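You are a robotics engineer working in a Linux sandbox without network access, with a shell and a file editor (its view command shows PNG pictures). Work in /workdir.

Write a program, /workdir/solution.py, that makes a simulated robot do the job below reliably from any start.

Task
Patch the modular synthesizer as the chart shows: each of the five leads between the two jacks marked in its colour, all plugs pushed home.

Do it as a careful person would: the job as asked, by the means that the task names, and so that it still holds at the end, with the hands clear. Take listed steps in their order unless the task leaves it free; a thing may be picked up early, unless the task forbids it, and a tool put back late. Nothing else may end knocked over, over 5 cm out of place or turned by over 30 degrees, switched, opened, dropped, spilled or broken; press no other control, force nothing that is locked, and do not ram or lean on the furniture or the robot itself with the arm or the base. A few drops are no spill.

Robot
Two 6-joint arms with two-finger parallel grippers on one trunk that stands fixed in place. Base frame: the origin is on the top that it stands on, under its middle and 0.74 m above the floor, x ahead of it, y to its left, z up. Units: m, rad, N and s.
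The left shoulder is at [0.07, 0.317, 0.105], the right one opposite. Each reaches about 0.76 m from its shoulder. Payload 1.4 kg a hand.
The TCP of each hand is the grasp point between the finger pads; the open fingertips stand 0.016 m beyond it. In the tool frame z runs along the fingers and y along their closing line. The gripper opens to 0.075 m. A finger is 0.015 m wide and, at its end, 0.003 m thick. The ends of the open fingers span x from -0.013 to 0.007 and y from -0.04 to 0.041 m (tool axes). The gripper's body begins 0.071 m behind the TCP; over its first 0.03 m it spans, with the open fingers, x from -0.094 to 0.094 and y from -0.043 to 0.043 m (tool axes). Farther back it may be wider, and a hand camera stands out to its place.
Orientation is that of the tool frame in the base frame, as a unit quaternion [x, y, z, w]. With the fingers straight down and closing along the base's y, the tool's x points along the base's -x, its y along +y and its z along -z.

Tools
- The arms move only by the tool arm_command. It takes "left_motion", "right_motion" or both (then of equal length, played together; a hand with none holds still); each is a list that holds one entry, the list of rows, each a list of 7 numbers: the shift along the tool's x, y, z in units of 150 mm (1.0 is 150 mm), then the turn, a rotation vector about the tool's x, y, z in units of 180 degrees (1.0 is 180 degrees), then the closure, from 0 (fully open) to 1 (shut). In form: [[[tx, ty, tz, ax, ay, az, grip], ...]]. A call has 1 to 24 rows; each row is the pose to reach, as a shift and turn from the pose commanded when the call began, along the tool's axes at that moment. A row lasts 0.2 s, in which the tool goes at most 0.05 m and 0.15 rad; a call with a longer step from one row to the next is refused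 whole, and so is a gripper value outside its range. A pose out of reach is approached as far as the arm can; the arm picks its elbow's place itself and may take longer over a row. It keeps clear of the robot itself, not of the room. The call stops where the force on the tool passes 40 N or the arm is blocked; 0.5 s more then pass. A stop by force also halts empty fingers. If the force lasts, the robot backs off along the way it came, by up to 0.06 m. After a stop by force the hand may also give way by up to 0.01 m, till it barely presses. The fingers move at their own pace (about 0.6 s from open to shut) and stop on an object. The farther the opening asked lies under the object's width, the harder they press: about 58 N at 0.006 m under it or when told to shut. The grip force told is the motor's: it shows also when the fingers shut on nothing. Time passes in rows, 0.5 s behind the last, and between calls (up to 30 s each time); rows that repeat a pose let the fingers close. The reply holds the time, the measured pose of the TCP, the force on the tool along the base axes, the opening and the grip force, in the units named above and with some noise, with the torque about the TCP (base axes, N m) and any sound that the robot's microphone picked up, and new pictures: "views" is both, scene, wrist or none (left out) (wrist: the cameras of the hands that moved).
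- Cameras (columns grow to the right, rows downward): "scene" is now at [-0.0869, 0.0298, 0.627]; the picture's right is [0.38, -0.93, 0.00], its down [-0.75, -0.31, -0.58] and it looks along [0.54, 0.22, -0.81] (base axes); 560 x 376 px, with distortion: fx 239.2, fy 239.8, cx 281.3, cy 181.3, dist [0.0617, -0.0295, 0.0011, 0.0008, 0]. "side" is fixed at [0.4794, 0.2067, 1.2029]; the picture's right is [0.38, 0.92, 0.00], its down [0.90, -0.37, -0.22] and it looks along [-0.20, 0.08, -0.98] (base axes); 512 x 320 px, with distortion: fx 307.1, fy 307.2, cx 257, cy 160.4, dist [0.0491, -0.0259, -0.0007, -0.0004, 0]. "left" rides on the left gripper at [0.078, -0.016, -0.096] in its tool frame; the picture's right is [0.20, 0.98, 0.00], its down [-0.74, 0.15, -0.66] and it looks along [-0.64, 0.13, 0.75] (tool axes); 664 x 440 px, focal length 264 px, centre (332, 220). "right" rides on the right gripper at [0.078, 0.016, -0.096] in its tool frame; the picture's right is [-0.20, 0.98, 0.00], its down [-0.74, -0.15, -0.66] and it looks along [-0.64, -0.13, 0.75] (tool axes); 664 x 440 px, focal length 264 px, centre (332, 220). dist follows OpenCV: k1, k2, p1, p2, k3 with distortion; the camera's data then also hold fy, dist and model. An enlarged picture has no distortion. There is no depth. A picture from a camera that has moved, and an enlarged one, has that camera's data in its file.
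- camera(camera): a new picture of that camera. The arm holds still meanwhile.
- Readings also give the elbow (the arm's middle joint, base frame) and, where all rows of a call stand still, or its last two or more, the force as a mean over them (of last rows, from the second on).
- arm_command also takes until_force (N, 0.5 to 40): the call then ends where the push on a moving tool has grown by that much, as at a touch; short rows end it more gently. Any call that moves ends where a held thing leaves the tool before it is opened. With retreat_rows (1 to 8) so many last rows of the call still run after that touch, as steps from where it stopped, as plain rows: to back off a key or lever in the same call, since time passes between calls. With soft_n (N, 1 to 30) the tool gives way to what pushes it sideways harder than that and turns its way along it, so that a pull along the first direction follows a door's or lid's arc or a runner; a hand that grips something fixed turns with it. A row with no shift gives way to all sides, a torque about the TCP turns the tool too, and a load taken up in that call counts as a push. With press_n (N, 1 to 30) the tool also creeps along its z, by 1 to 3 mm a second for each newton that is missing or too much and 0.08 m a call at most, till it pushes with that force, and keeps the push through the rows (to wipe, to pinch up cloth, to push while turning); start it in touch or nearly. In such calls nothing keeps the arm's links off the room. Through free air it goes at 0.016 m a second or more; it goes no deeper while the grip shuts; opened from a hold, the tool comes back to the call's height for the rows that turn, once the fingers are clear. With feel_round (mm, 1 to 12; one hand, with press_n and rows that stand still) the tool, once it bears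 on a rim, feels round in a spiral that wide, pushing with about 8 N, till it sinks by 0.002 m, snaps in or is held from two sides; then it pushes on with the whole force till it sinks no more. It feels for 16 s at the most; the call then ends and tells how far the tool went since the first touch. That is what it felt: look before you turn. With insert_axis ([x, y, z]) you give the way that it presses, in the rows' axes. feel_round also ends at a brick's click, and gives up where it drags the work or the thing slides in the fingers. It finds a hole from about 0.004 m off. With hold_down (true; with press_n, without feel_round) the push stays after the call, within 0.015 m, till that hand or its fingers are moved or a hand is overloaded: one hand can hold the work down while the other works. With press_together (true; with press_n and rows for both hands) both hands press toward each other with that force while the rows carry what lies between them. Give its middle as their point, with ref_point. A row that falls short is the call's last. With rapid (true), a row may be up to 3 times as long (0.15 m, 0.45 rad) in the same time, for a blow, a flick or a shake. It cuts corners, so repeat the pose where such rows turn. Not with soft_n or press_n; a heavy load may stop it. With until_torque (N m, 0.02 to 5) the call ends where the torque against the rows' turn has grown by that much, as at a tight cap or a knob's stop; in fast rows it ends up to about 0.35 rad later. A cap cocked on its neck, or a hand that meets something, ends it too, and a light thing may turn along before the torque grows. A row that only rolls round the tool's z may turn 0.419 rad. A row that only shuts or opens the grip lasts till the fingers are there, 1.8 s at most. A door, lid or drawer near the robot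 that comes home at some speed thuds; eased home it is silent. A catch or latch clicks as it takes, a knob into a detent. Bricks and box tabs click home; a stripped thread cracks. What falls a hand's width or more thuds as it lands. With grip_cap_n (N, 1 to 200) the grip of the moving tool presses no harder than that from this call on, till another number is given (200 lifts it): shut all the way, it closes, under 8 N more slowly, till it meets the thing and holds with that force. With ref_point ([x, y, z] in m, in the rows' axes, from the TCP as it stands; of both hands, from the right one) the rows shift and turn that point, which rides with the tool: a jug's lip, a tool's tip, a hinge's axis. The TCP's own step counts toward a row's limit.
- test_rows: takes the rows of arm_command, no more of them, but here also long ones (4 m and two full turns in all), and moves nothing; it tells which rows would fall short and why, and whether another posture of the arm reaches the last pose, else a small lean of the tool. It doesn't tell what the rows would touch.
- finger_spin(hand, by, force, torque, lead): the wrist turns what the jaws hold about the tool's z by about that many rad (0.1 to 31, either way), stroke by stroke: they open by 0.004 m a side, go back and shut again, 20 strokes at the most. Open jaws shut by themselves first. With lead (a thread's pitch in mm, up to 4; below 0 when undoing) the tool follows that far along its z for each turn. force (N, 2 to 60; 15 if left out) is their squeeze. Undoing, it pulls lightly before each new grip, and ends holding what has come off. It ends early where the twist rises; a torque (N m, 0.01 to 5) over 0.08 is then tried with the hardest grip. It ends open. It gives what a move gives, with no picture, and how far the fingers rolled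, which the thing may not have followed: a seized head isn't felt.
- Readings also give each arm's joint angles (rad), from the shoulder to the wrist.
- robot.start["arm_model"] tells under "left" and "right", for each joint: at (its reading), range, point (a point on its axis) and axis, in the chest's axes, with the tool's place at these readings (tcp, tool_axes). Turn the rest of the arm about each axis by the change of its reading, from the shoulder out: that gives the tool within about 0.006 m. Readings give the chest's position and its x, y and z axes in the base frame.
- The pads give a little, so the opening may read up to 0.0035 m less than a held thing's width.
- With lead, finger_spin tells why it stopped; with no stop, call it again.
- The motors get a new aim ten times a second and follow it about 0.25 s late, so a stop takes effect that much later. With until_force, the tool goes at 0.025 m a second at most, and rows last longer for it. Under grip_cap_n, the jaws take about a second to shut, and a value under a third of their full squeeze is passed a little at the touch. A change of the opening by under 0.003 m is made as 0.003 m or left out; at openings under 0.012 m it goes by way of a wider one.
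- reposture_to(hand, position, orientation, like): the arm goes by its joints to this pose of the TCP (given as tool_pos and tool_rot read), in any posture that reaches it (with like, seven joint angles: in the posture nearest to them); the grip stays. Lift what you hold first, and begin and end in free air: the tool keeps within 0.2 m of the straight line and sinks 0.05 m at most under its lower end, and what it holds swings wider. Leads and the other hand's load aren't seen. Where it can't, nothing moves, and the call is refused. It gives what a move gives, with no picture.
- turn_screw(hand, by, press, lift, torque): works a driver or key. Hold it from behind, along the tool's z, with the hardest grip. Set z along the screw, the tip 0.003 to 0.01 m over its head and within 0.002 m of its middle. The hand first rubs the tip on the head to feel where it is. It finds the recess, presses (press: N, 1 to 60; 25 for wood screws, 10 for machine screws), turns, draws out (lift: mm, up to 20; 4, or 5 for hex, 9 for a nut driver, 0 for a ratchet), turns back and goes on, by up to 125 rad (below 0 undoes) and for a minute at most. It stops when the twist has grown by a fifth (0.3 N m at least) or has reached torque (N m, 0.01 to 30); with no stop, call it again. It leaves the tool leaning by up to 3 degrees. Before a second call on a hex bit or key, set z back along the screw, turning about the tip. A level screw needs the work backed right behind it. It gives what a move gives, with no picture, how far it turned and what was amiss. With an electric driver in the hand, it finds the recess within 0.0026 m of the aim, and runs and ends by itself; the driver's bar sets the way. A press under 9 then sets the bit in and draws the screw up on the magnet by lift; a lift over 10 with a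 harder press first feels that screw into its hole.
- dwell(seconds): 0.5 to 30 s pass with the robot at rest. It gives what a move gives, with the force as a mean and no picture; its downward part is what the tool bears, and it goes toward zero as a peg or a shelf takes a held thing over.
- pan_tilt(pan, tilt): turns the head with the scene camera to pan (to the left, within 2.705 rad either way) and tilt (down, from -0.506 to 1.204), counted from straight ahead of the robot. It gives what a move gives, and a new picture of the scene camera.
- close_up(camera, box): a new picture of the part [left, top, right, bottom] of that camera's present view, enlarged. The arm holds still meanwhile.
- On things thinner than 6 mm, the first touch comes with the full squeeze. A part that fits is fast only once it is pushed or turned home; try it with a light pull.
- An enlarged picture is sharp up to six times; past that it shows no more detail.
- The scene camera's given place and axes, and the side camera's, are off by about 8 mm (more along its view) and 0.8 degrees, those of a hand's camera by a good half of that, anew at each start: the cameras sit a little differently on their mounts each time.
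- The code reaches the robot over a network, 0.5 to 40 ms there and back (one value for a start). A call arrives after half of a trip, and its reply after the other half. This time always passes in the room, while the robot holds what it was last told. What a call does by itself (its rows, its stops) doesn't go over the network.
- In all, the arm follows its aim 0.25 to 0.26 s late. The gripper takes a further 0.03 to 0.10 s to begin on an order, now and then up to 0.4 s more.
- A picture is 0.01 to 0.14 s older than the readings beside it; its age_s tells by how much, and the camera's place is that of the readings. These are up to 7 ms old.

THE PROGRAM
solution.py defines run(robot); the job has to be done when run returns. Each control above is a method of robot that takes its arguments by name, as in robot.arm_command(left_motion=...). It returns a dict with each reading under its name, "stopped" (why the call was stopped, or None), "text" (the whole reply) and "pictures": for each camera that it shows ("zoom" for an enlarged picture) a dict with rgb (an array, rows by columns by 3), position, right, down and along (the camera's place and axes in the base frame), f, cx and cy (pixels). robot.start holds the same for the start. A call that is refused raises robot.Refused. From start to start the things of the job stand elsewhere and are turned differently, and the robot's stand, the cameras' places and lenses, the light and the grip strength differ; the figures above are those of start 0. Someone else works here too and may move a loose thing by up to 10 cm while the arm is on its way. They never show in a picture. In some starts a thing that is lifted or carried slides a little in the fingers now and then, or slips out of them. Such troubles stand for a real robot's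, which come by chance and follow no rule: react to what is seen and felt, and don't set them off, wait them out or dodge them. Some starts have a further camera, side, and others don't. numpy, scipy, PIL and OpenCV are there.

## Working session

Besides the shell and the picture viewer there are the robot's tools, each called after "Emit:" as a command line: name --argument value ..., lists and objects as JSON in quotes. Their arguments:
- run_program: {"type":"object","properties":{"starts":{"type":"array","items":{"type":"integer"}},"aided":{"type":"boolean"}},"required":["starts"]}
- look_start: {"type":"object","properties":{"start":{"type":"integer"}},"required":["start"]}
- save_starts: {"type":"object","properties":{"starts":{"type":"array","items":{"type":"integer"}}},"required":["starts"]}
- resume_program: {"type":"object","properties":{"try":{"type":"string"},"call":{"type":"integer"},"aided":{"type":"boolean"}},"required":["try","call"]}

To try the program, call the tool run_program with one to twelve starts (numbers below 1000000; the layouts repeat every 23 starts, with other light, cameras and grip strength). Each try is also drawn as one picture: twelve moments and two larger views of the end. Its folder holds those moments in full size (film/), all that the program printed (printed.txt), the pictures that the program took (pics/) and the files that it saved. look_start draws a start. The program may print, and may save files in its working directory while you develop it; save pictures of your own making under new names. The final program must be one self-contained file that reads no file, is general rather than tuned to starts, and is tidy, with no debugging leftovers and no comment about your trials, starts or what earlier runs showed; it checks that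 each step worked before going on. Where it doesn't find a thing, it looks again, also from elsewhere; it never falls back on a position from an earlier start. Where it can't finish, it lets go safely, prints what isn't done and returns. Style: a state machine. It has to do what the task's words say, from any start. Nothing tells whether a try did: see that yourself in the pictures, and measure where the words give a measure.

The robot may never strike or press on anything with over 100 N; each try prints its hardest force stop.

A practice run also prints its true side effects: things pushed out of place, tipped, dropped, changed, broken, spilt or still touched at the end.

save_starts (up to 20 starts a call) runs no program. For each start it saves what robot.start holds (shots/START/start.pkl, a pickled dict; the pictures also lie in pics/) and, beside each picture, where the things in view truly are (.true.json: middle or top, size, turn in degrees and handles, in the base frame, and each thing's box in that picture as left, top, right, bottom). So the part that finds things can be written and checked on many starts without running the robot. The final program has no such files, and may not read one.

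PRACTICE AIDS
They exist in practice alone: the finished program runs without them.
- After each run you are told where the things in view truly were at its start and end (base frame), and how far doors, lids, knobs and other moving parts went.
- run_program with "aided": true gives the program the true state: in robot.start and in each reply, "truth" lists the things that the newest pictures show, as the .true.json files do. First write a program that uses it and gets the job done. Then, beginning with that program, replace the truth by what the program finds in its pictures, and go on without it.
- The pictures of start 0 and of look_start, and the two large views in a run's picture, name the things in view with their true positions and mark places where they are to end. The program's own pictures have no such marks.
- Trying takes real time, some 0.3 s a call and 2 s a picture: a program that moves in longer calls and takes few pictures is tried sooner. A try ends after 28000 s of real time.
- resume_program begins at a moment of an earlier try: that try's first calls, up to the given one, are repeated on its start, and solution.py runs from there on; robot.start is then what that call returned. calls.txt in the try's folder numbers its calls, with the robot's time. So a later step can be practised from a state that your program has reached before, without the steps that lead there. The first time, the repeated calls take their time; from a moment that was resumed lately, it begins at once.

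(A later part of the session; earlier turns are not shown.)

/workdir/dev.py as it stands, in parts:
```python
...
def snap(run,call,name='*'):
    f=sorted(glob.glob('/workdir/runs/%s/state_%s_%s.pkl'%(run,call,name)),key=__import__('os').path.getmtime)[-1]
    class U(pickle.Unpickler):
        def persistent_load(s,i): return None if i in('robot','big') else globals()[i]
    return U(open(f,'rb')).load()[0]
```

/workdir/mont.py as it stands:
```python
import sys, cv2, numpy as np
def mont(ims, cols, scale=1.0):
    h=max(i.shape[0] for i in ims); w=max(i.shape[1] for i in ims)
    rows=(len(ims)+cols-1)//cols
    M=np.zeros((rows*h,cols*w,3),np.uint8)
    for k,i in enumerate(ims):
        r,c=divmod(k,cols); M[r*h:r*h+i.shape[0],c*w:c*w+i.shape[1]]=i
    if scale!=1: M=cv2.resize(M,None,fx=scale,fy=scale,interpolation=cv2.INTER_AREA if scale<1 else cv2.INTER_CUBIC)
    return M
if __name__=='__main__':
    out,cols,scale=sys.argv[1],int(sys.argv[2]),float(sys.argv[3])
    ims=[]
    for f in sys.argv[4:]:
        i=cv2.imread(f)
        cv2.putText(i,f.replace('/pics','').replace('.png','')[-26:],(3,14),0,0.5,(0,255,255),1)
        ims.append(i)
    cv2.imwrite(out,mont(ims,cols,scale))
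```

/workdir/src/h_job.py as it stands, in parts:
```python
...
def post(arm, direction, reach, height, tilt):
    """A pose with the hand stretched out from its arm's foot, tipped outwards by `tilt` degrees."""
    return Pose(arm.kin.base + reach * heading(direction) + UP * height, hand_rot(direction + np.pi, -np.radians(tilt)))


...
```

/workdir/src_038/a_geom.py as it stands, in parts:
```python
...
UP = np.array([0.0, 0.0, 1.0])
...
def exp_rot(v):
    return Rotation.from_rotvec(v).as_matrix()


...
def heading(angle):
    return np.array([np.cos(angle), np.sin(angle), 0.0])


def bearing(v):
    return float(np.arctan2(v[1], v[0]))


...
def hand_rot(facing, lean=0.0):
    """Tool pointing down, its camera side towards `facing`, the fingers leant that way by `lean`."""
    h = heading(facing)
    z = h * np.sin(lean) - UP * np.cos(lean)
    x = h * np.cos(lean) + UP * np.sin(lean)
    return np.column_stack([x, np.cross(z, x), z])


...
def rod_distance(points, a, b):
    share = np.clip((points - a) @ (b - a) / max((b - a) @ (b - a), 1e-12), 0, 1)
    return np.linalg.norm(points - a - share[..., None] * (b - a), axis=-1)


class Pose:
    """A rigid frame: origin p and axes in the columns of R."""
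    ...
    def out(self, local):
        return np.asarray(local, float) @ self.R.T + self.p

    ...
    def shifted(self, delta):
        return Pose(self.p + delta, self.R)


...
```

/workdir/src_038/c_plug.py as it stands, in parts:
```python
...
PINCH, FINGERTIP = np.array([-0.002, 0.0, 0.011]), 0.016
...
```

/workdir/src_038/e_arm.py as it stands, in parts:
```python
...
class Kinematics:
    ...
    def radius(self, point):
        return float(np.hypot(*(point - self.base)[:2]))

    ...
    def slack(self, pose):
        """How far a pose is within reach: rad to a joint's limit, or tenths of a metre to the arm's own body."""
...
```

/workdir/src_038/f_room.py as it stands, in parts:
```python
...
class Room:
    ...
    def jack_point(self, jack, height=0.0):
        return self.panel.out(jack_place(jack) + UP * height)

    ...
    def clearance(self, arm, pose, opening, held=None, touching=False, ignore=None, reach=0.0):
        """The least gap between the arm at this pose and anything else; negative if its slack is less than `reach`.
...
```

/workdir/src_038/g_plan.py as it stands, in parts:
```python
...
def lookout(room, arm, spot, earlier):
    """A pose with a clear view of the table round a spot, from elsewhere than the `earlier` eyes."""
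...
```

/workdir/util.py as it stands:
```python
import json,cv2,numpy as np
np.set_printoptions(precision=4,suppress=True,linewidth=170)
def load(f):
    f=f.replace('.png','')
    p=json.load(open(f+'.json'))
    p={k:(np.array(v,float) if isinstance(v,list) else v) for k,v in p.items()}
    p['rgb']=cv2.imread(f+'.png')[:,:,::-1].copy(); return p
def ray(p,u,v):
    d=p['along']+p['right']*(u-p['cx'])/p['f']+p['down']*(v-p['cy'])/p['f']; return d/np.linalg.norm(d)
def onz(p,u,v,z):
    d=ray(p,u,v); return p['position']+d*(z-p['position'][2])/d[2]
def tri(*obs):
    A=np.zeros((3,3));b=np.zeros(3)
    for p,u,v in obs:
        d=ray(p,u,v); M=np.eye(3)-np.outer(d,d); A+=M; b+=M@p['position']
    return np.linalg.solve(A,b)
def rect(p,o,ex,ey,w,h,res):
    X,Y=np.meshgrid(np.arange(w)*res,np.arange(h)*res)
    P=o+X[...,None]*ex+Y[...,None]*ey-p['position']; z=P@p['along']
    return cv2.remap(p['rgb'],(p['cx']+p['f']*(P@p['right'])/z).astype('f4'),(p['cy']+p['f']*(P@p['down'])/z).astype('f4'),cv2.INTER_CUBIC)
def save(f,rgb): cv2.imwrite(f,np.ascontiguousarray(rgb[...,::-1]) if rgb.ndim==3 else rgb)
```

View /workdir/v/a.png

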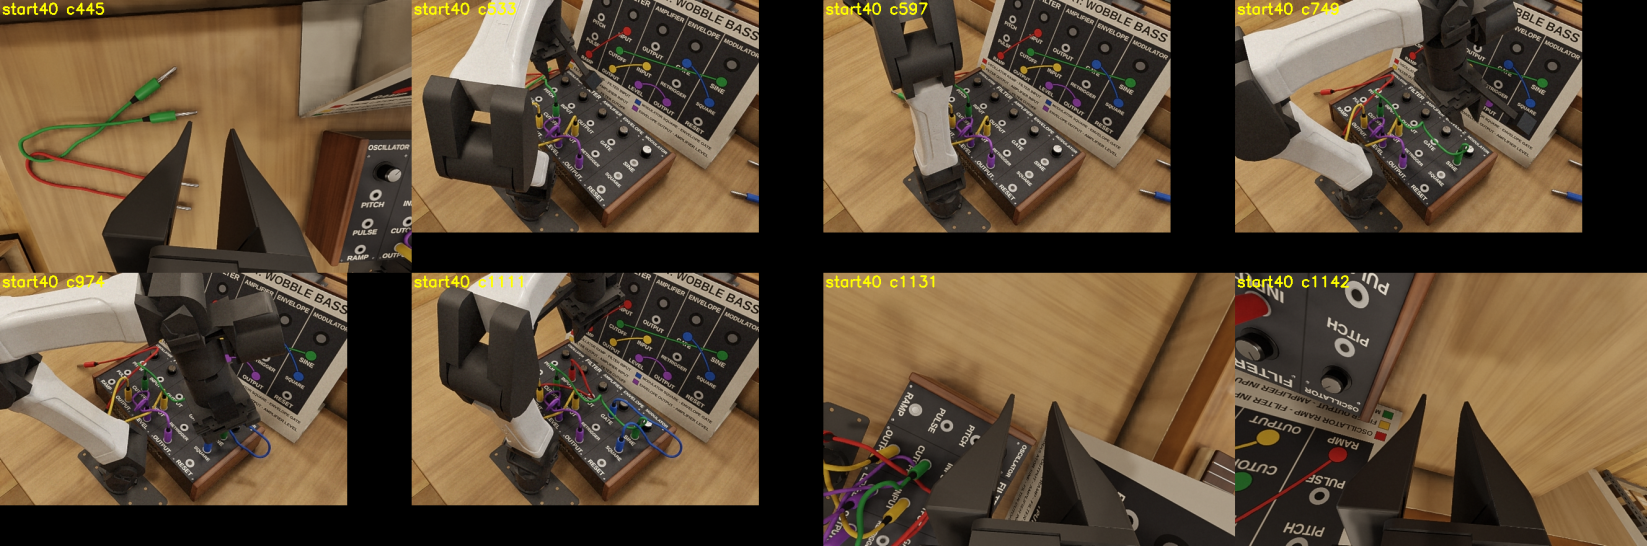

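```bash
cd /workdir; cat dev.py; cat src/a_geom.py src/b_panel.py; sed -n 1,140p src/c_plug.py
```

```text
import glob,json,time,pickle,sys
for _f in sorted(glob.glob('/workdir/src/*.py')): exec(compile(open(_f).read(),_f,'exec'))
from util import load,save
from mont import mont
def V(f): return View(load(f))
def true_panel(c,yaw):
    R=exp_rot(UP*np.radians(yaw+90)); return Pose(np.array([c[0],c[1],PANEL_Z])+R@[-0.028,0,0],R)
def draw(v,plugs,im=None):
    im=v.rgb.copy() if im is None else im
    for p in plugs:
        fr=p.frame(v.pose.p)
        for o in (BARREL,SHAFT,BOOT):
            h=silhouette(v,fr,o,10)[3]
            cv2.polylines(im,[np.round(h*8).astype(np.int32)],True,(0,255,255),1,cv2.LINE_AA,3)
        u=v.project(p.middle); cv2.putText(im,'%.2f'%p.score,(int(u[0])+12,int(u[1])),0,0.4,(255,255,255),1)
    return im
def truth(s):
    T={}
    for f in sorted(glob.glob('/workdir/shots/%d/pics/*.true.json'%s)):
        d=json.load(open(f))
        for t in (d if isinstance(d,list) else d.get('things',d)): T[(t['name'],tuple(t['centre']))]=t
    return list(T.values())
def start_of(s):
    class R: start=pickle.load(open('/workdir/shots/%d/start.pkl'%s,'rb'))
    return R
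def panel_of(s):
    t=[t for k in range(s%23,40,23) for t in truth(k) if 'synth' in t['name']]; return true_panel(t[0]['centre'],t[0]['yaw']) if t else None
def ps(p): return None if p is None else '%s %s tilt%d dir%d pitch%.1f s%.2f'%(p.colour,p.middle.round(4),np.degrees(np.arccos(-p.axis[2])),np.degrees(bearing(p.axis)),np.degrees(pitch_in_hand(p)),p.score)
def room_of(s,panel=None):
    R=start_of(s); room=Room([Arm(R,'left'),Arm(R,'right')]); room.panel=panel or panel_of(s); room.chart=chart_frame(room.panel); return room
np.set_printoptions(precision=4,suppress=True,linewidth=200)
def snap(run,call,name='*'):
    f=sorted(glob.glob('/workdir/runs/%s/state_%s_%s.pkl'%(run,call,name)),key=__import__('os').path.getmtime)[-1]
    class U(pickle.Unpickler):
        def persistent_load(s,i): return None if i in('robot','big') else globals()[i]
    return U(open(f,'rb')).load()[0]
from collections import Counter
from contextlib import suppress
from copy import copy
from itertools import product, takewhile

import cv2
import numpy as np
from scipy import ndimage
from scipy.optimize import least_squares, minimize
from scipy.spatial.transform import Rotation

UP = np.array([0.0, 0.0, 1.0])


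# ------------------------------------------------------------------ geometry

def cheapest(options):
    return min(options, key=lambda option: option[0])


def unit(v):
    v = np.asarray(v, float)
    return v / np.maximum(np.linalg.norm(v, axis=-1, keepdims=True), 1e-12)


def exp_rot(v):
    return Rotation.from_rotvec(v).as_matrix()


def log_rot(R):
    return Rotation.from_matrix(R).as_rotvec()


def heading(angle):
    return np.array([np.cos(angle), np.sin(angle), 0.0])


def bearing(v):
    return float(np.arctan2(v[1], v[0]))


def wrap(angle):
    return (angle + np.pi) % (2 * np.pi) - np.pi


def hand_rot(facing, lean=0.0):
    """Tool pointing down, its camera side towards `facing`, the fingers leant that way by `lean`."""
    h = heading(facing)
    z = h * np.sin(lean) - UP * np.cos(lean)
    x = h * np.cos(lean) + UP * np.sin(lean)
    return np.column_stack([x, np.cross(z, x), z])


def turn_between(a, b):
    return np.arccos(np.clip((np.sum(a * b, axis=(-2, -1)) - 1) / 2, -1, 1))


def least_rot(a, b):
    """The smallest rotation that takes the direction a to b."""
    return exp_rot(unit(np.cross(a, b)) * np.arccos(np.clip(a @ b, -1, 1)))


def box_distance(points, low, high):
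    gap = np.maximum(low - points, points - high)
    return np.linalg.norm(np.maximum(gap, 0), axis=-1) + np.minimum(gap.max(axis=-1), 0)


def rod_distance(points, a, b):
    share = np.clip((points - a) @ (b - a) / max((b - a) @ (b - a), 1e-12), 0, 1)
    return np.linalg.norm(points - a - share[..., None] * (b - a), axis=-1)


class Pose:
    """A rigid frame: origin p and axes in the columns of R."""

    def __init__(self, p, R):
        self.p, self.R = np.array(p, float), np.array(R, float)

    def out(self, local):
        return np.asarray(local, float) @ self.R.T + self.p

    def into(self, points):
        return (np.asarray(points, float) - self.p) @ self.R

    def __mul__(self, other):
        return Pose(self.out(other.p), self.R @ other.R)

    def inverse(self):
        return Pose(-self.p @ self.R, self.R.T)

    def shifted(self, delta):
        return Pose(self.p + delta, self.R)


class View:
    """An undistorted picture with its pinhole camera."""

    def __init__(self, picture):
        self.rgb = np.ascontiguousarray(picture["rgb"])
        axes = np.column_stack([picture["right"], picture["down"], picture["along"]])
        self.pose = Pose(picture["position"], Rotation.from_matrix(axes).as_matrix())
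        self.f = float(picture["f"])
        self.c = np.array([picture["cx"], picture["cy"]], float) - 0.5
        self.size = np.array(self.rgb.shape[1::-1])

    def project(self, points):
        q = self.pose.into(points)
        return self.c + self.f * q[..., :2] / np.maximum(q[..., 2:], 1e-4)

    def rays(self, pixels):
        xy = (np.asarray(pixels, float) - self.c) / self.f
        return np.concatenate([xy, np.ones_like(xy[..., :1])], -1) @ self.pose.R.T

    def on_plane(self, pixels, frame, height=0.0):
        """Where the pixels' rays come to a height over the frame's xy plane, in that frame."""
        o, d = frame.into(self.pose.p), self.rays(pixels) @ frame.R
        return o + d * (height - o[2]) / d[..., 2:]

    def inside(self, pixels, margin=0):
        return np.all((pixels >= margin) & (pixels <= self.size - 1 - margin), axis=-1)

    def sample(self, image, pixels):
        """The image's values at an array (rows, columns, 2) of pixels."""
        return cv2.remap(image, np.clip(pixels, -1e4, 1e4).astype(np.float32), None, cv2.INTER_LINEAR,
                         borderMode=cv2.BORDER_REPLICATE)


def grid(xs, ys):
    x, y = np.meshgrid(xs, ys, indexing="ij")
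    return np.stack([x, y, np.zeros_like(x)], -1)


# ------------------------------------------------------------------ the synthesizer's panel

COLUMN_PITCH, ROW_PITCH = 0.062, 0.044
PANEL_Z, RING_RADIUS = 0.066, 0.008
CASE_X, CASE_Y = (-0.067, 0.123), 0.167
JACKS = [(column, row) for column in range(5) for row in range(3)]


def jack_place(jack):
    """A jack in the panel's frame: origin at the middle jack, x away from the robot, y to its left."""
    return np.array([(1 - jack[1]) * ROW_PITCH, (2 - jack[0]) * COLUMN_PITCH, 0.0])


JACK_PLACES = np.array([jack_place(jack) for jack in JACKS])


def whiteness(view):
    return np.log(view.rgb.min(axis=2).astype(np.float32) + 12.0)


def ring_response(view, white, frame, xs, ys, size=1.0):
    """How much each place of the frame's plane looks like a light ring, of `size` jacks, on a dark ground."""
    step = (xs[1] - xs[0]) / size
    pixels = view.project(frame.out(grid(xs, ys)))
    flat = view.sample(white, pixels)
    n = int(0.0115 / step) + 1
    dx, dy = np.mgrid[-n:n + 1, -n:n + 1] * step
    radius, sector = np.hypot(dx, dy), np.floor(np.arctan2(dy, dx) / (np.pi / 4)) % 8
    contrasts = []
    for k in range(8):
        ring = (sector == k) & (radius > 0.0047) & (radius < 0.0074)
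        ground = (sector == k) & (radius > 0.0087) & (radius < 0.0108)
        contrasts.append(cv2.filter2D(flat, -1, (ring / ring.sum() - ground / ground.sum()).astype(np.float32)))
    response = np.sort(contrasts, axis=0)[1:4].mean(axis=0)
    return np.clip(response, 0, 0.6) * view.inside(pixels, 2)


def ring_centre(view, white, frame, guess):
    """The middle of the ring near `guess` from its outer edge, and the share of the edge that was seen."""
    angles = np.linspace(0, 2 * np.pi, 48, endpoint=False)
    spokes = np.column_stack([np.cos(angles), np.sin(angles), 0 * angles])
    radii = np.arange(0.0052, 0.0109, 0.00015)
    centre, share = np.array(guess, float), 0.0
    for _ in range(2):
        pixels = view.project(frame.out(centre + spokes[:, None] * radii[None, :, None]))
        profile = ndimage.gaussian_filter1d(np.exp(view.sample(white, pixels)), 2, axis=1)
        drop = -np.gradient(profile, axis=1)
        weight = np.maximum(drop - 0.6 * drop.max(axis=1, keepdims=True), 0) + 1e-9
        edge = (weight * radii).sum(axis=1) / weight.sum(axis=1)
        good = view.inside(pixels).all(axis=1) & (profile[:, 4] > 1.35 * profile[:, -5])
        basis = np.column_stack([spokes[:, :2], np.ones(len(angles))])
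        fit = np.array([0.0, 0.0, RING_RADIUS])
        for band in (0.002, 0.001, 0.0006, 0.0004):
            used = good & (np.abs(edge - basis @ fit) < band)
            if used.sum() < 22:
                return centre, 0.0
            fit = np.linalg.lstsq(basis[used], edge[used], rcond=None)[0]
        if abs(fit[2] - RING_RADIUS) > 0.0012:
            return centre, 0.0
        centre, share = centre + [fit[0], fit[1], 0.0], used.mean()
    return centre, share


# ------------------------------------------------------------------ colours and plugs

# Log ratios red/green and blue/green.
CHROMA = {"red": [(1.35, -0.25), (0.85, -0.10)], "yellow": [(0.18, -1.0)], "green": [(-0.72, -0.85)],
          "blue": [(-0.52, 0.60)], "purple": [(0.68, 0.74)], "ground": [(0.23, -0.42), (0.04, -0.08), (0.58, -0.50)]}

# Outlines as (distance behind the tip, radius).
SHAFT = [(0.0, 0.0017), (0.0025, 0.0032), (0.030, 0.0032)]
BARREL = [(0.030, 0.006), (0.031, 0.007), (0.062, 0.007), (0.065, 0.0052)]
BOOT = [(0.065, 0.0042), (0.075, 0.0028)]
SHAFT_LENGTH, BARREL_MIDDLE, BARREL_RADIUS, PLUG_LENGTH = 0.030, 0.0475, 0.007, 0.075


def colour_maps(view):
    """For each lead colour, how surely each pixel has it (0 to 1)."""
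    if not hasattr(view, "maps"):
        log = np.log(cv2.GaussianBlur(view.rgb.astype(np.float32), (0, 0), 0.7) + 7.0)
        a, b = log[..., 0] - log[..., 1], log[..., 2] - log[..., 1]
        weights = {name: sum(np.exp(-np.hypot(a - p, b - q) / 0.09) for p, q in shades) for name, shades in CHROMA.items()}
        total = sum(weights.values()) + 1e-30
        view.maps = {name: (weight / total).astype(np.float32) for name, weight in weights.items() if name != "ground"}
    return view.maps


class Plug:
    """A plug by the middle of its barrel and the direction in which its tip points."""

    def __init__(self, colour, middle, axis, score=0.0):
        self.colour, self.middle, self.axis, self.score = colour, np.array(middle, float), unit(axis), score

    def point(self, behind_tip):
        return self.middle + (BARREL_MIDDLE - behind_tip) * self.axis

    @property
    def tip(self):
        return self.point(0.0)

    def moved(self, pose):
        return Plug(self.colour, pose.out(self.middle), pose.R @ self.axis, self.score)

    def shifted(self, delta):
        return Plug(self.colour, self.middle + delta, self.axis, self.score)

    def frame(self, eye):
        side = unit(np.cross(self.axis, eye - self.middle))
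        return Pose(self.middle, np.column_stack([self.axis, side, np.cross(self.axis, side)]))


def silhouette(view, frame, outline, count):
    """Evenly spread points (in the plug's frame), pixels and outward normals of a turned part's silhouette."""
    angles = np.linspace(0, 2 * np.pi, 48, endpoint=False)
    points = np.concatenate([np.column_stack([0 * angles + BARREL_MIDDLE - s, r * np.cos(angles), r * np.sin(angles)])
                             for s, r in outline])
    pixels = view.project(frame.out(points))
    order = cv2.convexHull(pixels.astype(np.float32), returnPoints=False).ravel()
    order = np.r_[order, order[0]]
    along = np.r_[0, np.cumsum(np.linalg.norm(np.diff(pixels[order], axis=0), axis=1))]
    at = (np.arange(count) + 0.5) / count * along[-1]
    local = np.column_stack([np.interp(at, along, points[order, k]) for k in range(3)])
    edge = np.diff(pixels[order], axis=0)[np.clip(np.searchsorted(along, at) - 1, 0, len(order) - 2)]
    normals = unit(np.column_stack([edge[:, 1], -edge[:, 0]]))
    spots = view.project(frame.out(local))
    normals *= np.sign(np.sum(normals * (spots - spots.mean(axis=0)), axis=1))[:, None]
    return local, spots, normals, pixels[order[:-1]].astype(np.float32)


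def barrel_outline(view, frame):
    """The border of the coloured patch that the barrel makes in the picture."""
    local, spots, normals, hull = silhouette(view, frame, BARREL, 100)
    nearer = BOOT if frame.into(view.pose.p)[0] < 0 else SHAFT
    local2, spots2, normals2, hull2 = silhouette(view, frame, nearer, 40)

    def depth(polygon, pixels):
        return np.array([cv2.pointPolygonTest(polygon, (float(u), float(v)), True) for u, v in pixels])

    pixel = view.f * 0.001 / frame_depth(view, frame)
    free, cut = depth(hull2, spots) < -0.3 * pixel, depth(hull, spots2) > 0.8 * pixel
    return np.r_[local[free], local2[cut]], np.r_[spots[free], spots2[cut]], np.r_[normals[free], -normals2[cut]]


def frame_depth(view, frame):
    return max(view.pose.into(frame.p)[2], 0.02)


def colour_edges(view, colour, spots, normals, reach, width):
    """Along each normal, the offset at which the colour ends, and how clearly."""
    step = max(width / 6, 0.25)
    n, k = int(reach / step) + 1, max(int(round(width / step)), 2)
    offsets = np.arange(-n - 2 * k, n + 2 * k + 1) * step
    pixels = spots[:, None] + offsets[None, :, None] * normals[:, None]
    member = view.sample(colour_maps(view)[colour], pixels)
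    sums = np.cumsum(member, axis=1)
    at = np.arange(2 * k, 2 * k + 2 * n + 1)
    drop = ((sums[:, at - 1] - sums[:, at - 1 - k]) - (sums[:, at + k] - sums[:, at])) / k
    best = at[np.argmax(drop - 0.15 * np.abs(offsets[at]) / reach, axis=1)]
    clarity = np.clip(drop.max(axis=1), 0, 1) * view.inside(pixels[:, [0, -1]]).all(axis=1)
    rgb = view.sample(view.rgb, pixels).astype(float)
    window = np.take_along_axis(rgb, (best[:, None] + np.arange(-k, k + 1))[..., None], axis=1)
    inner, outer = window[:, :k // 2 + 1].mean(axis=1), window[:, -(k // 2 + 1):].mean(axis=1)
    contrast = inner - outer
    share = np.sum((window - outer[:, None]) * contrast[:, None], axis=2) / (np.sum(contrast ** 2, axis=1) + 1)[:, None]
    return offsets[best] + (np.clip(share, 0, 1).sum(axis=1) - k - 0.5) * step, clarity


def fit_plug(view, plug, prior, hidden=None, reaches=(0.007, 0.004, 0.002, 0.001, 0.001)):
    """Fit the barrel's outline to the picture.

    `prior` gives a plug's deviations from what is known, in standard deviations, and `hidden` tells which
    points of the outline may be covered. The result's score is the share of the outline that fits.
    """
    for reach in reaches:
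        frame = plug.frame(view.pose.p)
        scale = view.f / frame_depth(view, frame)
        local, spots, normals = barrel_outline(view, frame)
        if hidden is not None:
            free = ~hidden(frame.out(local))
            local, spots, normals = local[free], spots[free], normals[free]
        if len(local) < 12:
            return Plug(plug.colour, plug.middle, plug.axis)
        offset, clarity = colour_edges(view, plug.colour, spots, normals, reach * scale, max(0.0008 * scale, 2.0))
        edges, weight = spots + offset[:, None] * normals, np.clip((clarity - 0.25) / 0.35, 0, 1)
        doubt = max(0.15 * reach * scale, 0.5)

        def moved(x):
            return frame * Pose(x[:3], exp_rot([0.0, x[3], x[4]]))

        def misses(x):
            return np.sum((view.project(moved(x).out(local)) - edges) * normals, axis=1)

        def residuals(x):
            miss, pose = misses(x) / doubt, moved(x)
            robust = np.sign(miss) * np.sqrt(np.log1p(miss ** 2))
            return np.r_[0.5 * weight * robust, prior(Plug(plug.colour, pose.p, pose.R[:, 0]))]

        x = least_squares(residuals, np.zeros(5), x_scale=[0.001] * 3 + [0.03] * 2, max_nfev=25).x
        score = np.mean((weight > 0.3) & (np.abs(misses(x)) < max(0.0005 * scale, 1.0)))
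        plug = Plug(plug.colour, moved(x).p, moved(x).R[:, 0], score)
    return plug
```

```bash
cd /workdir; cat > t49.py <<'E'
from dev import *
import os
for s in (41,38,43,45):
    run='038_start%d'%s
    f=sorted(glob.glob('runs/%s/state_*_inspect.pkl'%run),key=lambda f:int(f.split('_')[-2]))[-1]
    job=snap(run,f.split('_')[-2],'inspect'); room=job.room
    L,R=room.arms
    print(s,'base',L.kin.base,R.kin.base,'panel',room.panel.p,np.degrees(bearing(room.panel.R[:,0])).round(),'r',[round(L.kin.radius(room.jack_point(j)),3) for j in ((0,2),(1,2),(2,2),(3,2),(2,1))])
    L.pose=L.aim=post(L,2.4,0.29,0.24,25); R.pose=job.rest[R]
    rots=np.array([exp_rot(heading(f)*r)@hand_rot(f,l) for f in np.radians(np.arange(0,360,15)) for l in np.radians(np.arange(-75,76,10)) for r in np.radians(np.arange(-60,61,15))])
    for arm in (L,R):
        room.arms=[arm]
        for z in (0.09,0.12):
            print(arm.side,'z',z)
            for x in (0.18,0.16,0.14,0.12):
                row=[]
                for y in (0.40,0.36,0.32,0.28,0.24,0.20):
                    n=0
                    for Rm in rots[::3]:
                        p=Pose([x,y,z],Rm)
                        if arm.kin.slack(p)>0.03:
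                            if arm is R:
                                g=p.out(arm.kin.guard[:,:3]); 
                                if (rod_distance(g,L.kin.base,L.kin.base+0.105*UP)-0.05-arm.kin.guard[:,3]).min()<0: continue
                            if room.clearance(arm,p,0.025)>0.002: n+=1
                    row.append(n)
                print('   x',x,row)
E
time python3 t49.py
```

```text
41 base [0.06 0.3  0.  ] [ 0.06 -0.3   0.  ] panel [0.2129 0.2736 0.066 ] -2.0 r [0.151, 0.118, 0.112, 0.137, 0.155]
left z 0.09
   x 0.18 [5, 5, 0, 2, 6, 3]
   x 0.16 [3, 2, 1, 0, 2, 5]
   x 0.14 [36, 3, 0, 0, 1, 12]
   x 0.12 [60, 1, 0, 0, 0, 44]
left z 0.12
   x 0.18 [48, 69, 26, 21, 89, 56]
   x 0.16 [71, 30, 9, 2, 41, 30]
   x 0.14 [83, 12, 3, 2, 11, 74]
   x 0.12 [54, 3, 0, 0, 3, 51]
right z 0.09
   x 0.18 [0, 0, 0, 0, 8, 2]
   x 0.16 [0, 0, 0, 0, 3, 3]
   x 0.14 [0, 0, 0, 0, 0, 15]
   x 0.12 [0, 0, 0, 0, 0, 75]
right z 0.12
   x 0.18 [0, 5, 15, 19, 80, 100]
   x 0.16 [0, 0, 0, 0, 41, 52]
   x 0.14 [0, 0, 0, 4, 41, 119]
   x 0.12 [0, 0, 0, 0, 36, 133]
38 base [0.0602 0.2999 0.    ] [ 0.0602 -0.3001  0.    ] panel [0.2267 0.2758 0.066 ] 1.0 r [0.157, 0.128, 0.125, 0.15, 0.168]
left z 0.09
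   x 0.18 [9, 6, 0, 0, 5, 5]
   x 0.16 [6, 1, 2, 1, 2, 22]
   x 0.14 [54, 20, 0, 0, 7, 52]
   x 0.12 [62, 0, 0, 0, 1, 58]
left z 0.12
   x 0.18 [35, 55, 26, 30, 80, 32]
   x 0.16 [64, 49, 16, 9, 53, 70]
   x 0.14 [84, 12, 3, 2, 11, 85]
   x 0.12 [54, 3, 0, 0, 3, 51]
right z 0.09
   x 0.18 [0, 0, 0, 1, 3, 3]
   x 0.16 [0, 0, 0, 0, 2, 9]
   x 0.14 [0, 0, 0, 0, 20, 99]
   x 0.12 [0, 0, 0, 0, 1, 86]
right z 0.12
   x 0.18 [0, 3, 10, 13, 53, 66]
   x 0.16 [0, 4, 5, 1, 72, 108]
   x 0.14 [0, 1, 0, 6, 60, 154]
   x 0.12 [0, 0, 0, 0, 56, 143]
43 base [0.0601 0.2998 0.    ] [ 0.0601 -0.3002  0.    ] panel [0.2069 0.221  0.066 ] 4.0 r [0.103, 0.1, 0.132, 0.18, 0.167]
left z 0.09
   x 0.18 [157, 9, 5, 2, 0, 2]
   x 0.16 [134, 6, 0, 0, 2, 3]
   x 0.14 [89, 1, 0, 0, 1, 12]
   x 0.12 [63, 0, 0, 0, 1, 40]
left z 0.12
   x 0.18 [154, 106, 66, 19, 81, 85]
   x 0.16 [124, 20, 1, 1, 28, 34]
   x 0.14 [85, 4, 1, 2, 11, 60]
   x 0.12 [54, 3, 0, 0, 3, 50]
right z 0.09
   x 0.18 [0, 0, 0, 0, 0, 1]
   x 0.16 [0, 0, 0, 0, 3, 1]
   x 0.14 [0, 0, 0, 0, 0, 10]
   x 0.12 [0, 0, 0, 0, 0, 53]
right z 0.12
   x 0.18 [2, 19, 10, 5, 55, 103]
   x 0.16 [0, 4, 5, 4, 30, 37]
   x 0.14 [0, 0, 0, 1, 30, 86]
   x 0.12 [0, 0, 0, 0, 27, 115]
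45 base [0.0598 0.3001 0.    ] [ 0.0598 -0.2999  0.    ] panel [0.2211 0.2061 0.066 ] -1.0 r [0.124, 0.123, 0.15, 0.193, 0.187]
left z 0.09
   x 0.18 [186, 11, 0, 0, 4, 1]
   x 0.16 [146, 5, 1, 0, 3, 7]
   x 0.14 [87, 31, 0, 0, 5, 43]
   x 0.12 [65, 3, 0, 0, 0, 47]
left z 0.12
   x 0.18 [157, 92, 30, 24, 77, 50]
   x 0.16 [125, 52, 13, 2, 54, 58]
   x 0.14 [85, 12, 3, 3, 12, 87]
   x 0.12 [54, 3, 0, 0, 3, 51]
right z 0.09
   x 0.18 [0, 0, 0, 5, 5, 0]
   x 0.16 [0, 0, 0, 0, 2, 3]
   x 0.14 [0, 0, 0, 0, 2, 49]
   x 0.12 [0, 0, 0, 0, 0, 61]
right z 0.12
   x 0.18 [3, 3, 6, 12, 64, 73]
   x 0.16 [2, 1, 1, 2, 56, 44]
   x 0.14 [1, 0, 0, 1, 46, 115]
   x 0.12 [0, 0, 0, 0, 42, 125]
real	0m58.209s
user	0m57.484s
sys	0m0.079s
```

```bash
cd /workdir; cat src/cc_find.py; sed -n '/^def caught_cords/,/^def /p;/^PINCH/p;/^RADIUS_AT/p;/^FINGER_END/p' src/c_plug.py; grep -n "^def \|^class " src/c_plug.py
```

```text
# ------------------------------------------------------------------ finding the panel

def plug_response(view, colour, frame, xs, ys):
    """How much each place of the frame's plane looks like the foot of a plug of this colour that is home."""
    places = grid(xs, ys)
    across = unit(np.cross(UP, places - frame.into(view.pose.p)))
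    response = 0.0
    for height, (aside, weight) in product((0.003, 0.0175, 0.032), ((-0.011, -1), (-0.004, 1), (0, 1), (0.004, 1), (0.011, -1))):
        pixels = view.project(frame.out(places + height * UP + aside * across))
        response += weight / 9 * view.sample(colour_maps(view)[colour], pixels) * view.inside(pixels)
    return 0.5 * np.maximum(response, 0)


def search_panel(view, guess, jacks, reach, turn, plugs=(), about=np.zeros(3)):
    """Slide the panel over the picture and turn it `about` a place of its own, till it suits these jacks' rings and the plugs.

    `plugs` are those that are home, as (jack, colour).
    """
    step, marks = 0.001, [(jack, None) for jack in jacks] + list(plugs)
    margin = reach + 0.01 + turn * (0.14 + np.linalg.norm(about))
    xs, ys = (np.arange(-half - margin, half + margin, step) for half in (ROW_PITCH, 2 * COLUMN_PITCH))
    responses = {colour: plug_response(view, colour, guess, xs, ys) for _, colour in plugs}
    responses[None] = ring_response(view, whiteness(view), guess, xs, ys)
    n = int(reach / step)
    spreads = {kind: np.pad(ndimage.gaussian_filter(ndimage.maximum_filter(response ** 2, 7), 2), n)
               for kind, response in responses.items()}
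    best = (0.0, guess)
    for angle in np.linspace(-turn, turn, 2 * round(turn / 0.025) + 1):
        turned, votes = Pose(about - exp_rot(UP * angle) @ about, exp_rot(UP * angle)), 0.0
        for jack, kind in marks:
            i, j = np.round((turned.out(jack_place(jack))[:2] - [xs[0], ys[0]]) / step).astype(int)
            votes += spreads[kind][i:i + 2 * n + 1, j:j + 2 * n + 1] * (1 - 0.25 * abs(angle) / turn)
        i, j = np.unravel_index(votes.argmax(), votes.shape)
        if votes[i, j] > best[0]:
            best = (votes[i, j], guess * turned.shifted([(i - n) * step, (j - n) * step, 0]))
    return best[1]


def ring_mark(view, white, panel, jack, window):
    """A jack's place, the pixel of its ring within `window` of there, and the share of the ring that is seen."""
    place, offsets = jack_place(jack), np.arange(-window - 0.012, window + 0.0121, 0.001)
    if view.inside(view.project(panel.out(place)), 4):
        response = ring_response(view, white, panel, place[0] + offsets, place[1] + offsets)[12:-12, 12:-12]
        i, j = np.unravel_index(response.argmax(), response.shape)
        if response[i, j] > 0.1:
            centre, share = ring_centre(view, white, panel, place + [offsets[12 + i], offsets[12 + j], 0])
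            if share > 0.45:
                return place, view.project(panel.out(centre)), share
    return None


def plug_mark(view, panel, jack, colour, window):
    """The place of the barrel's middle of a plug that is home, its pixel near there, and what that is worth beside a ring."""
    place = jack_place(jack) + UP * (BARREL_MIDDLE - SHAFT_LENGTH)
    guess = Plug(colour, panel.out(place), -panel.R[:, 2])

    def prior(plug):
        return np.r_[(plug.axis - guess.axis) / 0.03, (plug.middle - guess.middle) / 0.005]

    if view.inside(view.project(guess.middle), 20):
        plug = fit_plug(view, guess, prior, reaches=(min(window, 0.006), 0.002, 0.0015))
        if plug.score > 0.55:
            return place, view.project(plug.middle), 0.4 * plug.score
    return None


def fit_panel(view, guess, jacks, tilt_doubt, plugs=()):
    """The panel's pose from these jacks' rings and, where few are seen, the plugs; also the jacks that bear it out."""
    white, panel, seen = whiteness(view), guess, {}
    for window in (0.011, 0.005, 0.002):
        marks = {jack: ring_mark(view, white, panel, jack, window) for jack in jacks}
        if sum(map(bool, marks.values())) < 3:
            marks.update({jack: plug_mark(view, panel, jack, colour, window) for jack, colour in plugs})
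        marks = {jack: mark for jack, mark in marks.items() if mark}
        if not marks:
            return guess, {}
        places, pixels, weights = map(np.array, zip(*marks.values()))

        def moved(x):
            return guess * Pose(x[:3], exp_rot(x[3:]))

        def misses(x):
            return (view.on_plane(pixels, moved(x), places[:, 2:]) - places)[:, :2]

        def residuals(x):
            doubts = [0.02, 0.02, 0.01, tilt_doubt, tilt_doubt, 0.1]
            return np.r_[(misses(x) * weights[:, None]).ravel() / 0.0003, x / doubts]

        x = least_squares(residuals, np.zeros(6), loss="soft_l1", x_scale=0.01).x
        x = least_squares(residuals, x, loss="cauchy", f_scale=2.0, x_scale=0.01).x
        panel = moved(x)
        seen = {jack: weight for jack, weight, miss in zip(marks, weights, misses(x)) if np.linalg.norm(miss) < 0.001}
    return (panel, seen) if seen else (guess, {})


def panel_near(view, guess, place, jacks, plugs=(), tilt_doubt=0.1):
    """The panel in a hand's picture, and the jacks that bear it out; round a `place` it lies close to the guess.

    As all rows and columns look alike, the neighbouring ones are tried too, by the rings and plugs in view.
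    """
    about, white, options = guess.into(place) * [1, 1, 0], whiteness(view), []
    found = search_panel(view, guess, jacks, COLUMN_PITCH / 2, 0.15, plugs, about)
    panel, seen = fit_panel(view, found, jacks, tilt_doubt, plugs)
    rings = [jack for jack in product(range(-1, 6), range(-1, 4)) if seen and ring_mark(view, white, panel, jack, 0.002)]
    for columns, rows in product((-1, 0, 1), repeat=2):
        moved = panel.shifted(panel.R @ [-rows * ROW_PITCH, -columns * COLUMN_PITCH, 0])
        support = sum((column - columns, row - rows) in jacks for column, row in rings)
        support += sum(3 * plug_response(view, colour, moved, *jack_place(jack)[:2, None]).item() for jack, colour in plugs)
        options.append((np.sum((guess.into(moved.out(about)) - about)[:2] ** 2) / (ROW_PITCH / 2) ** 2 - support, moved))
    moved = cheapest(options)[1]
    return (panel, seen) if np.allclose(moved.p, panel.p) else fit_panel(view, moved, jacks, tilt_doubt, plugs)
def caught_cords(view, panel, jack):
    """Cords that run out from under a standing plug's barrel, the clearest first.

    Each is given by its place a little way out, its direction, and the side on which it passes the shaft (panel's frame).
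    """
    foot, eye, runs = jack_place(jack), panel.into(view.pose.p), []
    for angle, turn, slope in product(np.radians(np.arange(0, 360, 10)), np.radians([-120, -90, -65, 65, 90, 120]), (0, 0.25, 0.5)):
        runs.append((foot + 0.0055 * heading(angle) + 0.002 * UP, unit(heading(angle + turn) + slope * UP), heading(angle)))
    starts, ways, sides = np.transpose(runs, (1, 0, 2))
    points = starts[:, None] + np.linspace(0.003, 0.024, 15)[:, None] * ways[:, None]
    flank = 0.0042 * unit(np.cross(ways[:, None], eye - points))
    spot, top = view.project(panel.out([foot + 0.002 * UP, foot + 0.036 * UP]))
    pixels = [view.project(panel.out(points + k * flank)) for k in (0, -1, 1)]
    seen = rod_distance(pixels[0], spot, top) > 0.0085 * view.f / np.linalg.norm(eye - foot)
    scores = np.max([np.sum(seen * (view.sample(member, pixels[0]) - 0.7 * view.sample(member, pixels[1])
                                    - 0.7 * view.sample(member, pixels[2])), axis=1)
                     for member in colour_maps(view).values()], axis=0) / np.maximum(seen.sum(axis=1), 9)
    cords = []
    for k in np.argsort(-scores):
        if scores[k] > 0.5 and all(ways[k] @ way < 0.5 for _, way, _ in cords):
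            cords.append((starts[k] + 0.023 * ways[k], ways[k], sides[k]))
    return cords


# Where the pads hold a plug, in the tool frame, and how far behind its tip: by the barrel, the cord or the shaft.
PINCH, FINGERTIP = np.array([-0.002, 0.0, 0.011]), 0.016
PINCH, FINGERTIP = np.array([-0.002, 0.0, 0.011]), 0.016
PINCH_AT, CORD_AT, SHAFT_AT = 0.051, 0.088, 0.016
PINCH_AT, CORD_AT, SHAFT_AT = 0.051, 0.088, 0.016
RADIUS_AT = {PINCH_AT: BARREL_RADIUS, CORD_AT: 0.0022, SHAFT_AT: 0.0032}
RADIUS_AT = {PINCH_AT: BARREL_RADIUS, CORD_AT: 0.0022, SHAFT_AT: 0.0032}
# The outline of a finger's end as its hand's camera sees it, from the pad round to the back (x, y beyond the pad, z).
FINGER_END = np.array([(-0.012, 0.0001, 0.0075), (-0.005, 0.0001, 0.0155), (0.0062, 0.0001, 0.0155),
FINGER_END = np.array([(-0.012, 0.0001, 0.0075), (-0.005, 0.0001, 0.0155), (0.0062, 0.0001, 0.0155),
                       (0.0065, 0.0025, 0.0155), (0.007, 0.0052, 0.0)])


def fingers_offset(view, opening):
16:def colour_maps(view):
27:class Plug:
51:def silhouette(view, frame, outline, count):
69:def barrel_outline(view, frame):
83:def frame_depth(view, frame):
87:def colour_edges(view, colour, spots, normals, reach, width):
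107:def fit_plug(view, plug, prior, hidden=None, reaches=(0.007, 0.004, 0.002, 0.001, 0.001)):
143:def bar_kernel(angle, step, along, across):
152:def tip_evidence(view, plug):
169:def colour_beyond(view, plug):
179:def resting_height(axis):
184:def off_surface(plug, height):
190:def tracked_plug(view, known, height):
202:def resting_plug(view, colour, place, along, height):
221:def lying_plugs(view, colour, centre, half, height, in_sight):
251:def litter_round(view, plug, colours):
261:def standing_plug(view, colour, panel, jack):
273:def caught_cords(view, panel, jack):
306:def fingers_offset(view, opening):
329:def pitch_in_hand(held):
334:def pinch_on(held):
339:def plug_in_hand(colour, pitch, pinch=PINCH, behind_tip=PINCH_AT):
344:def shaft_end(view, plug):
363:def held_plug(view, expected):
```

```bash
cd /workdir; cat > t50.py <<'E'
from dev import *
job=snap('038_start41',1300,'inspect'); room=job.room; L=room.arms[0]; room.arms=[L]
opts=[(f,l,r) for f in range(90,271,15) for l in range(-70,71,5) for r in range(-45,46,15)]
rots=[exp_rot(heading(np.radians(f))*np.radians(r))@hand_rot(np.radians(f),np.radians(l)) for f,l,r in opts]
for z in (0.09,0.11,0.13,0.15):
    for r in (0.065,0.08,0.095,0.11):
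        ok=[o for o,R in zip(opts,rots) if L.kin.slack(Pose(L.kin.base+[r,0,z],R)*Pose(-PINCH,np.eye(3)))>0.03]
        print(z,r,len(ok),'lean at f180,r0:',[o[1] for o in ok if o[0]==180 and o[2]==0],'facings',sorted(set(o[0] for o in ok)))
E
time python3 t50.py
```

```text
0.09 0.065 0 lean at f180,r0: [] facings []
0.09 0.08 4 lean at f180,r0: [25] facings [180, 195]
0.09 0.095 102 lean at f180,r0: [15, 20, 25] facings [120, 135, 150, 165, 180, 195, 210, 225, 240]
0.09 0.11 275 lean at f180,r0: [5, 10, 15, 20, 25] facings [90, 105, 120, 135, 150, 165, 180, 195, 210, 225, 240, 255, 270]
0.11 0.065 0 lean at f180,r0: [] facings []
0.11 0.08 1 lean at f180,r0: [] facings [195]
0.11 0.095 67 lean at f180,r0: [0, 5, 10] facings [120, 135, 150, 165, 180, 195, 210, 225, 240]
0.11 0.11 201 lean at f180,r0: [-5, 0, 5, 10] facings [90, 105, 120, 135, 150, 165, 180, 195, 210, 225, 240, 255, 270]
0.13 0.065 0 lean at f180,r0: [] facings []
0.13 0.08 3 lean at f180,r0: [-10] facings [180, 195]
0.13 0.095 55 lean at f180,r0: [-15, -10, -5] facings [105, 120, 135, 150, 165, 180, 195, 210, 225, 240, 255]
0.13 0.11 155 lean at f180,r0: [-20, -15, -10, -5, 0] facings [90, 105, 120, 135, 150, 165, 180, 195, 210, 225, 240, 255, 270]
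0.15 0.065 0 lean at f180,r0: [] facings []
0.15 0.08 5 lean at f180,r0: [-35, -30, -25] facings [135, 180, 225]
0.15 0.095 34 lean at f180,r0: [-35, -30, -25, -20, -15] facings [120, 135, 150, 165, 180, 195, 210, 225, 240]
0.15 0.11 104 lean at f180,r0: [-35, -30, -25, -20, -15, -10] facings [90, 105, 120, 135, 150, 165, 180, 195, 210, 225, 240, 255, 270]
real	0m4.693s
user	0m4.814s
sys	0m0.041s
```

```bash
cd /workdir; cat res.sh build.sh; ls runs/038_start41/state_13* runs/038_start38/state_12* runs/038_start43/state_725* runs/038_start40/state_111*; tail -3 runs/038_start41/calls.txt; cat > t51.py <<'E'
from dev import *
for run,c,n in (('038_start41',1315,'finish'),('038_start38',1216,'finish'),('038_start43',725,'search'),('038_start40',1111,'search')):
    job=snap(run,c,n); room=job.room; L=job.left
    spot=L.kin.base+[0.11,0,0.08]; eyes=[]
    for k in range(3):
        p=lookout(room,L,spot,eyes); eyes.append(p.out(L.mount.p))
        print(run,p.p,p.R[:,2].round(2),int(np.degrees(bearing(p.R[:,0]))),'eye',eyes[-1],[round(L.kin.slack(p.shifted(0.045*heading(a))),2) for a in np.radians([0,90,180,270])])
E
python3 t51.py
```

```text
#!/bin/bash
# res.sh RUN CALL EXP : build solution.py that resumes from a snapshot (variable BLOB)
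cd /workdir
cat src/*.py dbg.py > solution.py
python3 -c "
import glob,zlib,base64
f=sorted(glob.glob('runs/$1/state_$2_*.pkl'),key=lambda f:__import__('os').path.getmtime(f))[-1]; import sys; print(f,file=sys.stderr)
print('BLOB=%r'%base64.b64encode(zlib.compress(open(f,'rb').read())))" >> solution.py
cat exp/$3.py >> solution.py
python3 -m py_compile solution.py
#!/bin/bash
# build.sh [exp]  -> solution.py
cd /workdir
if [ -n "$1" ]; then cat src/*.py dbg.py exp/$1.py > solution.py; else cat src/*.py > solution.py; fi
python3 -m py_compile solution.py
runs/038_start38/state_1203_choose_lead.pkl
runs/038_start38/state_1203_inspect.pkl
runs/038_start38/state_1216_choose_lead.pkl
runs/038_start38/state_1216_finish.pkl
runs/038_start38/state_125_carry.pkl
runs/038_start38/state_125_turn_plug.pkl
runs/038_start40/state_1111_choose_lead.pkl
runs/038_start40/state_1111_search.pkl
runs/038_start41/state_1300_choose_lead.pkl
runs/038_start41/state_1300_inspect.pkl
runs/038_start41/state_1315_choose_lead.pkl
runs/038_start41/state_1315_finish.pkl
runs/038_start41/state_132_take_aim.pkl
runs/038_start41/state_134_align.pkl
runs/038_start43/state_725_choose_lead.pkl
runs/038_start43/state_725_search.pkl
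1317 1343.0 s arm_command
1318 1345.4 s arm_command
1319 1347.1 s arm_commandTraceback (most recent call last):
  File "/workdir/t51.py", line 6, in <module>
    p=lookout(room,L,spot,eyes); eyes.append(p.out(L.mount.p))
                                             ^^^^^
AttributeError: 'NoneType' object has no attribute 'out'
```

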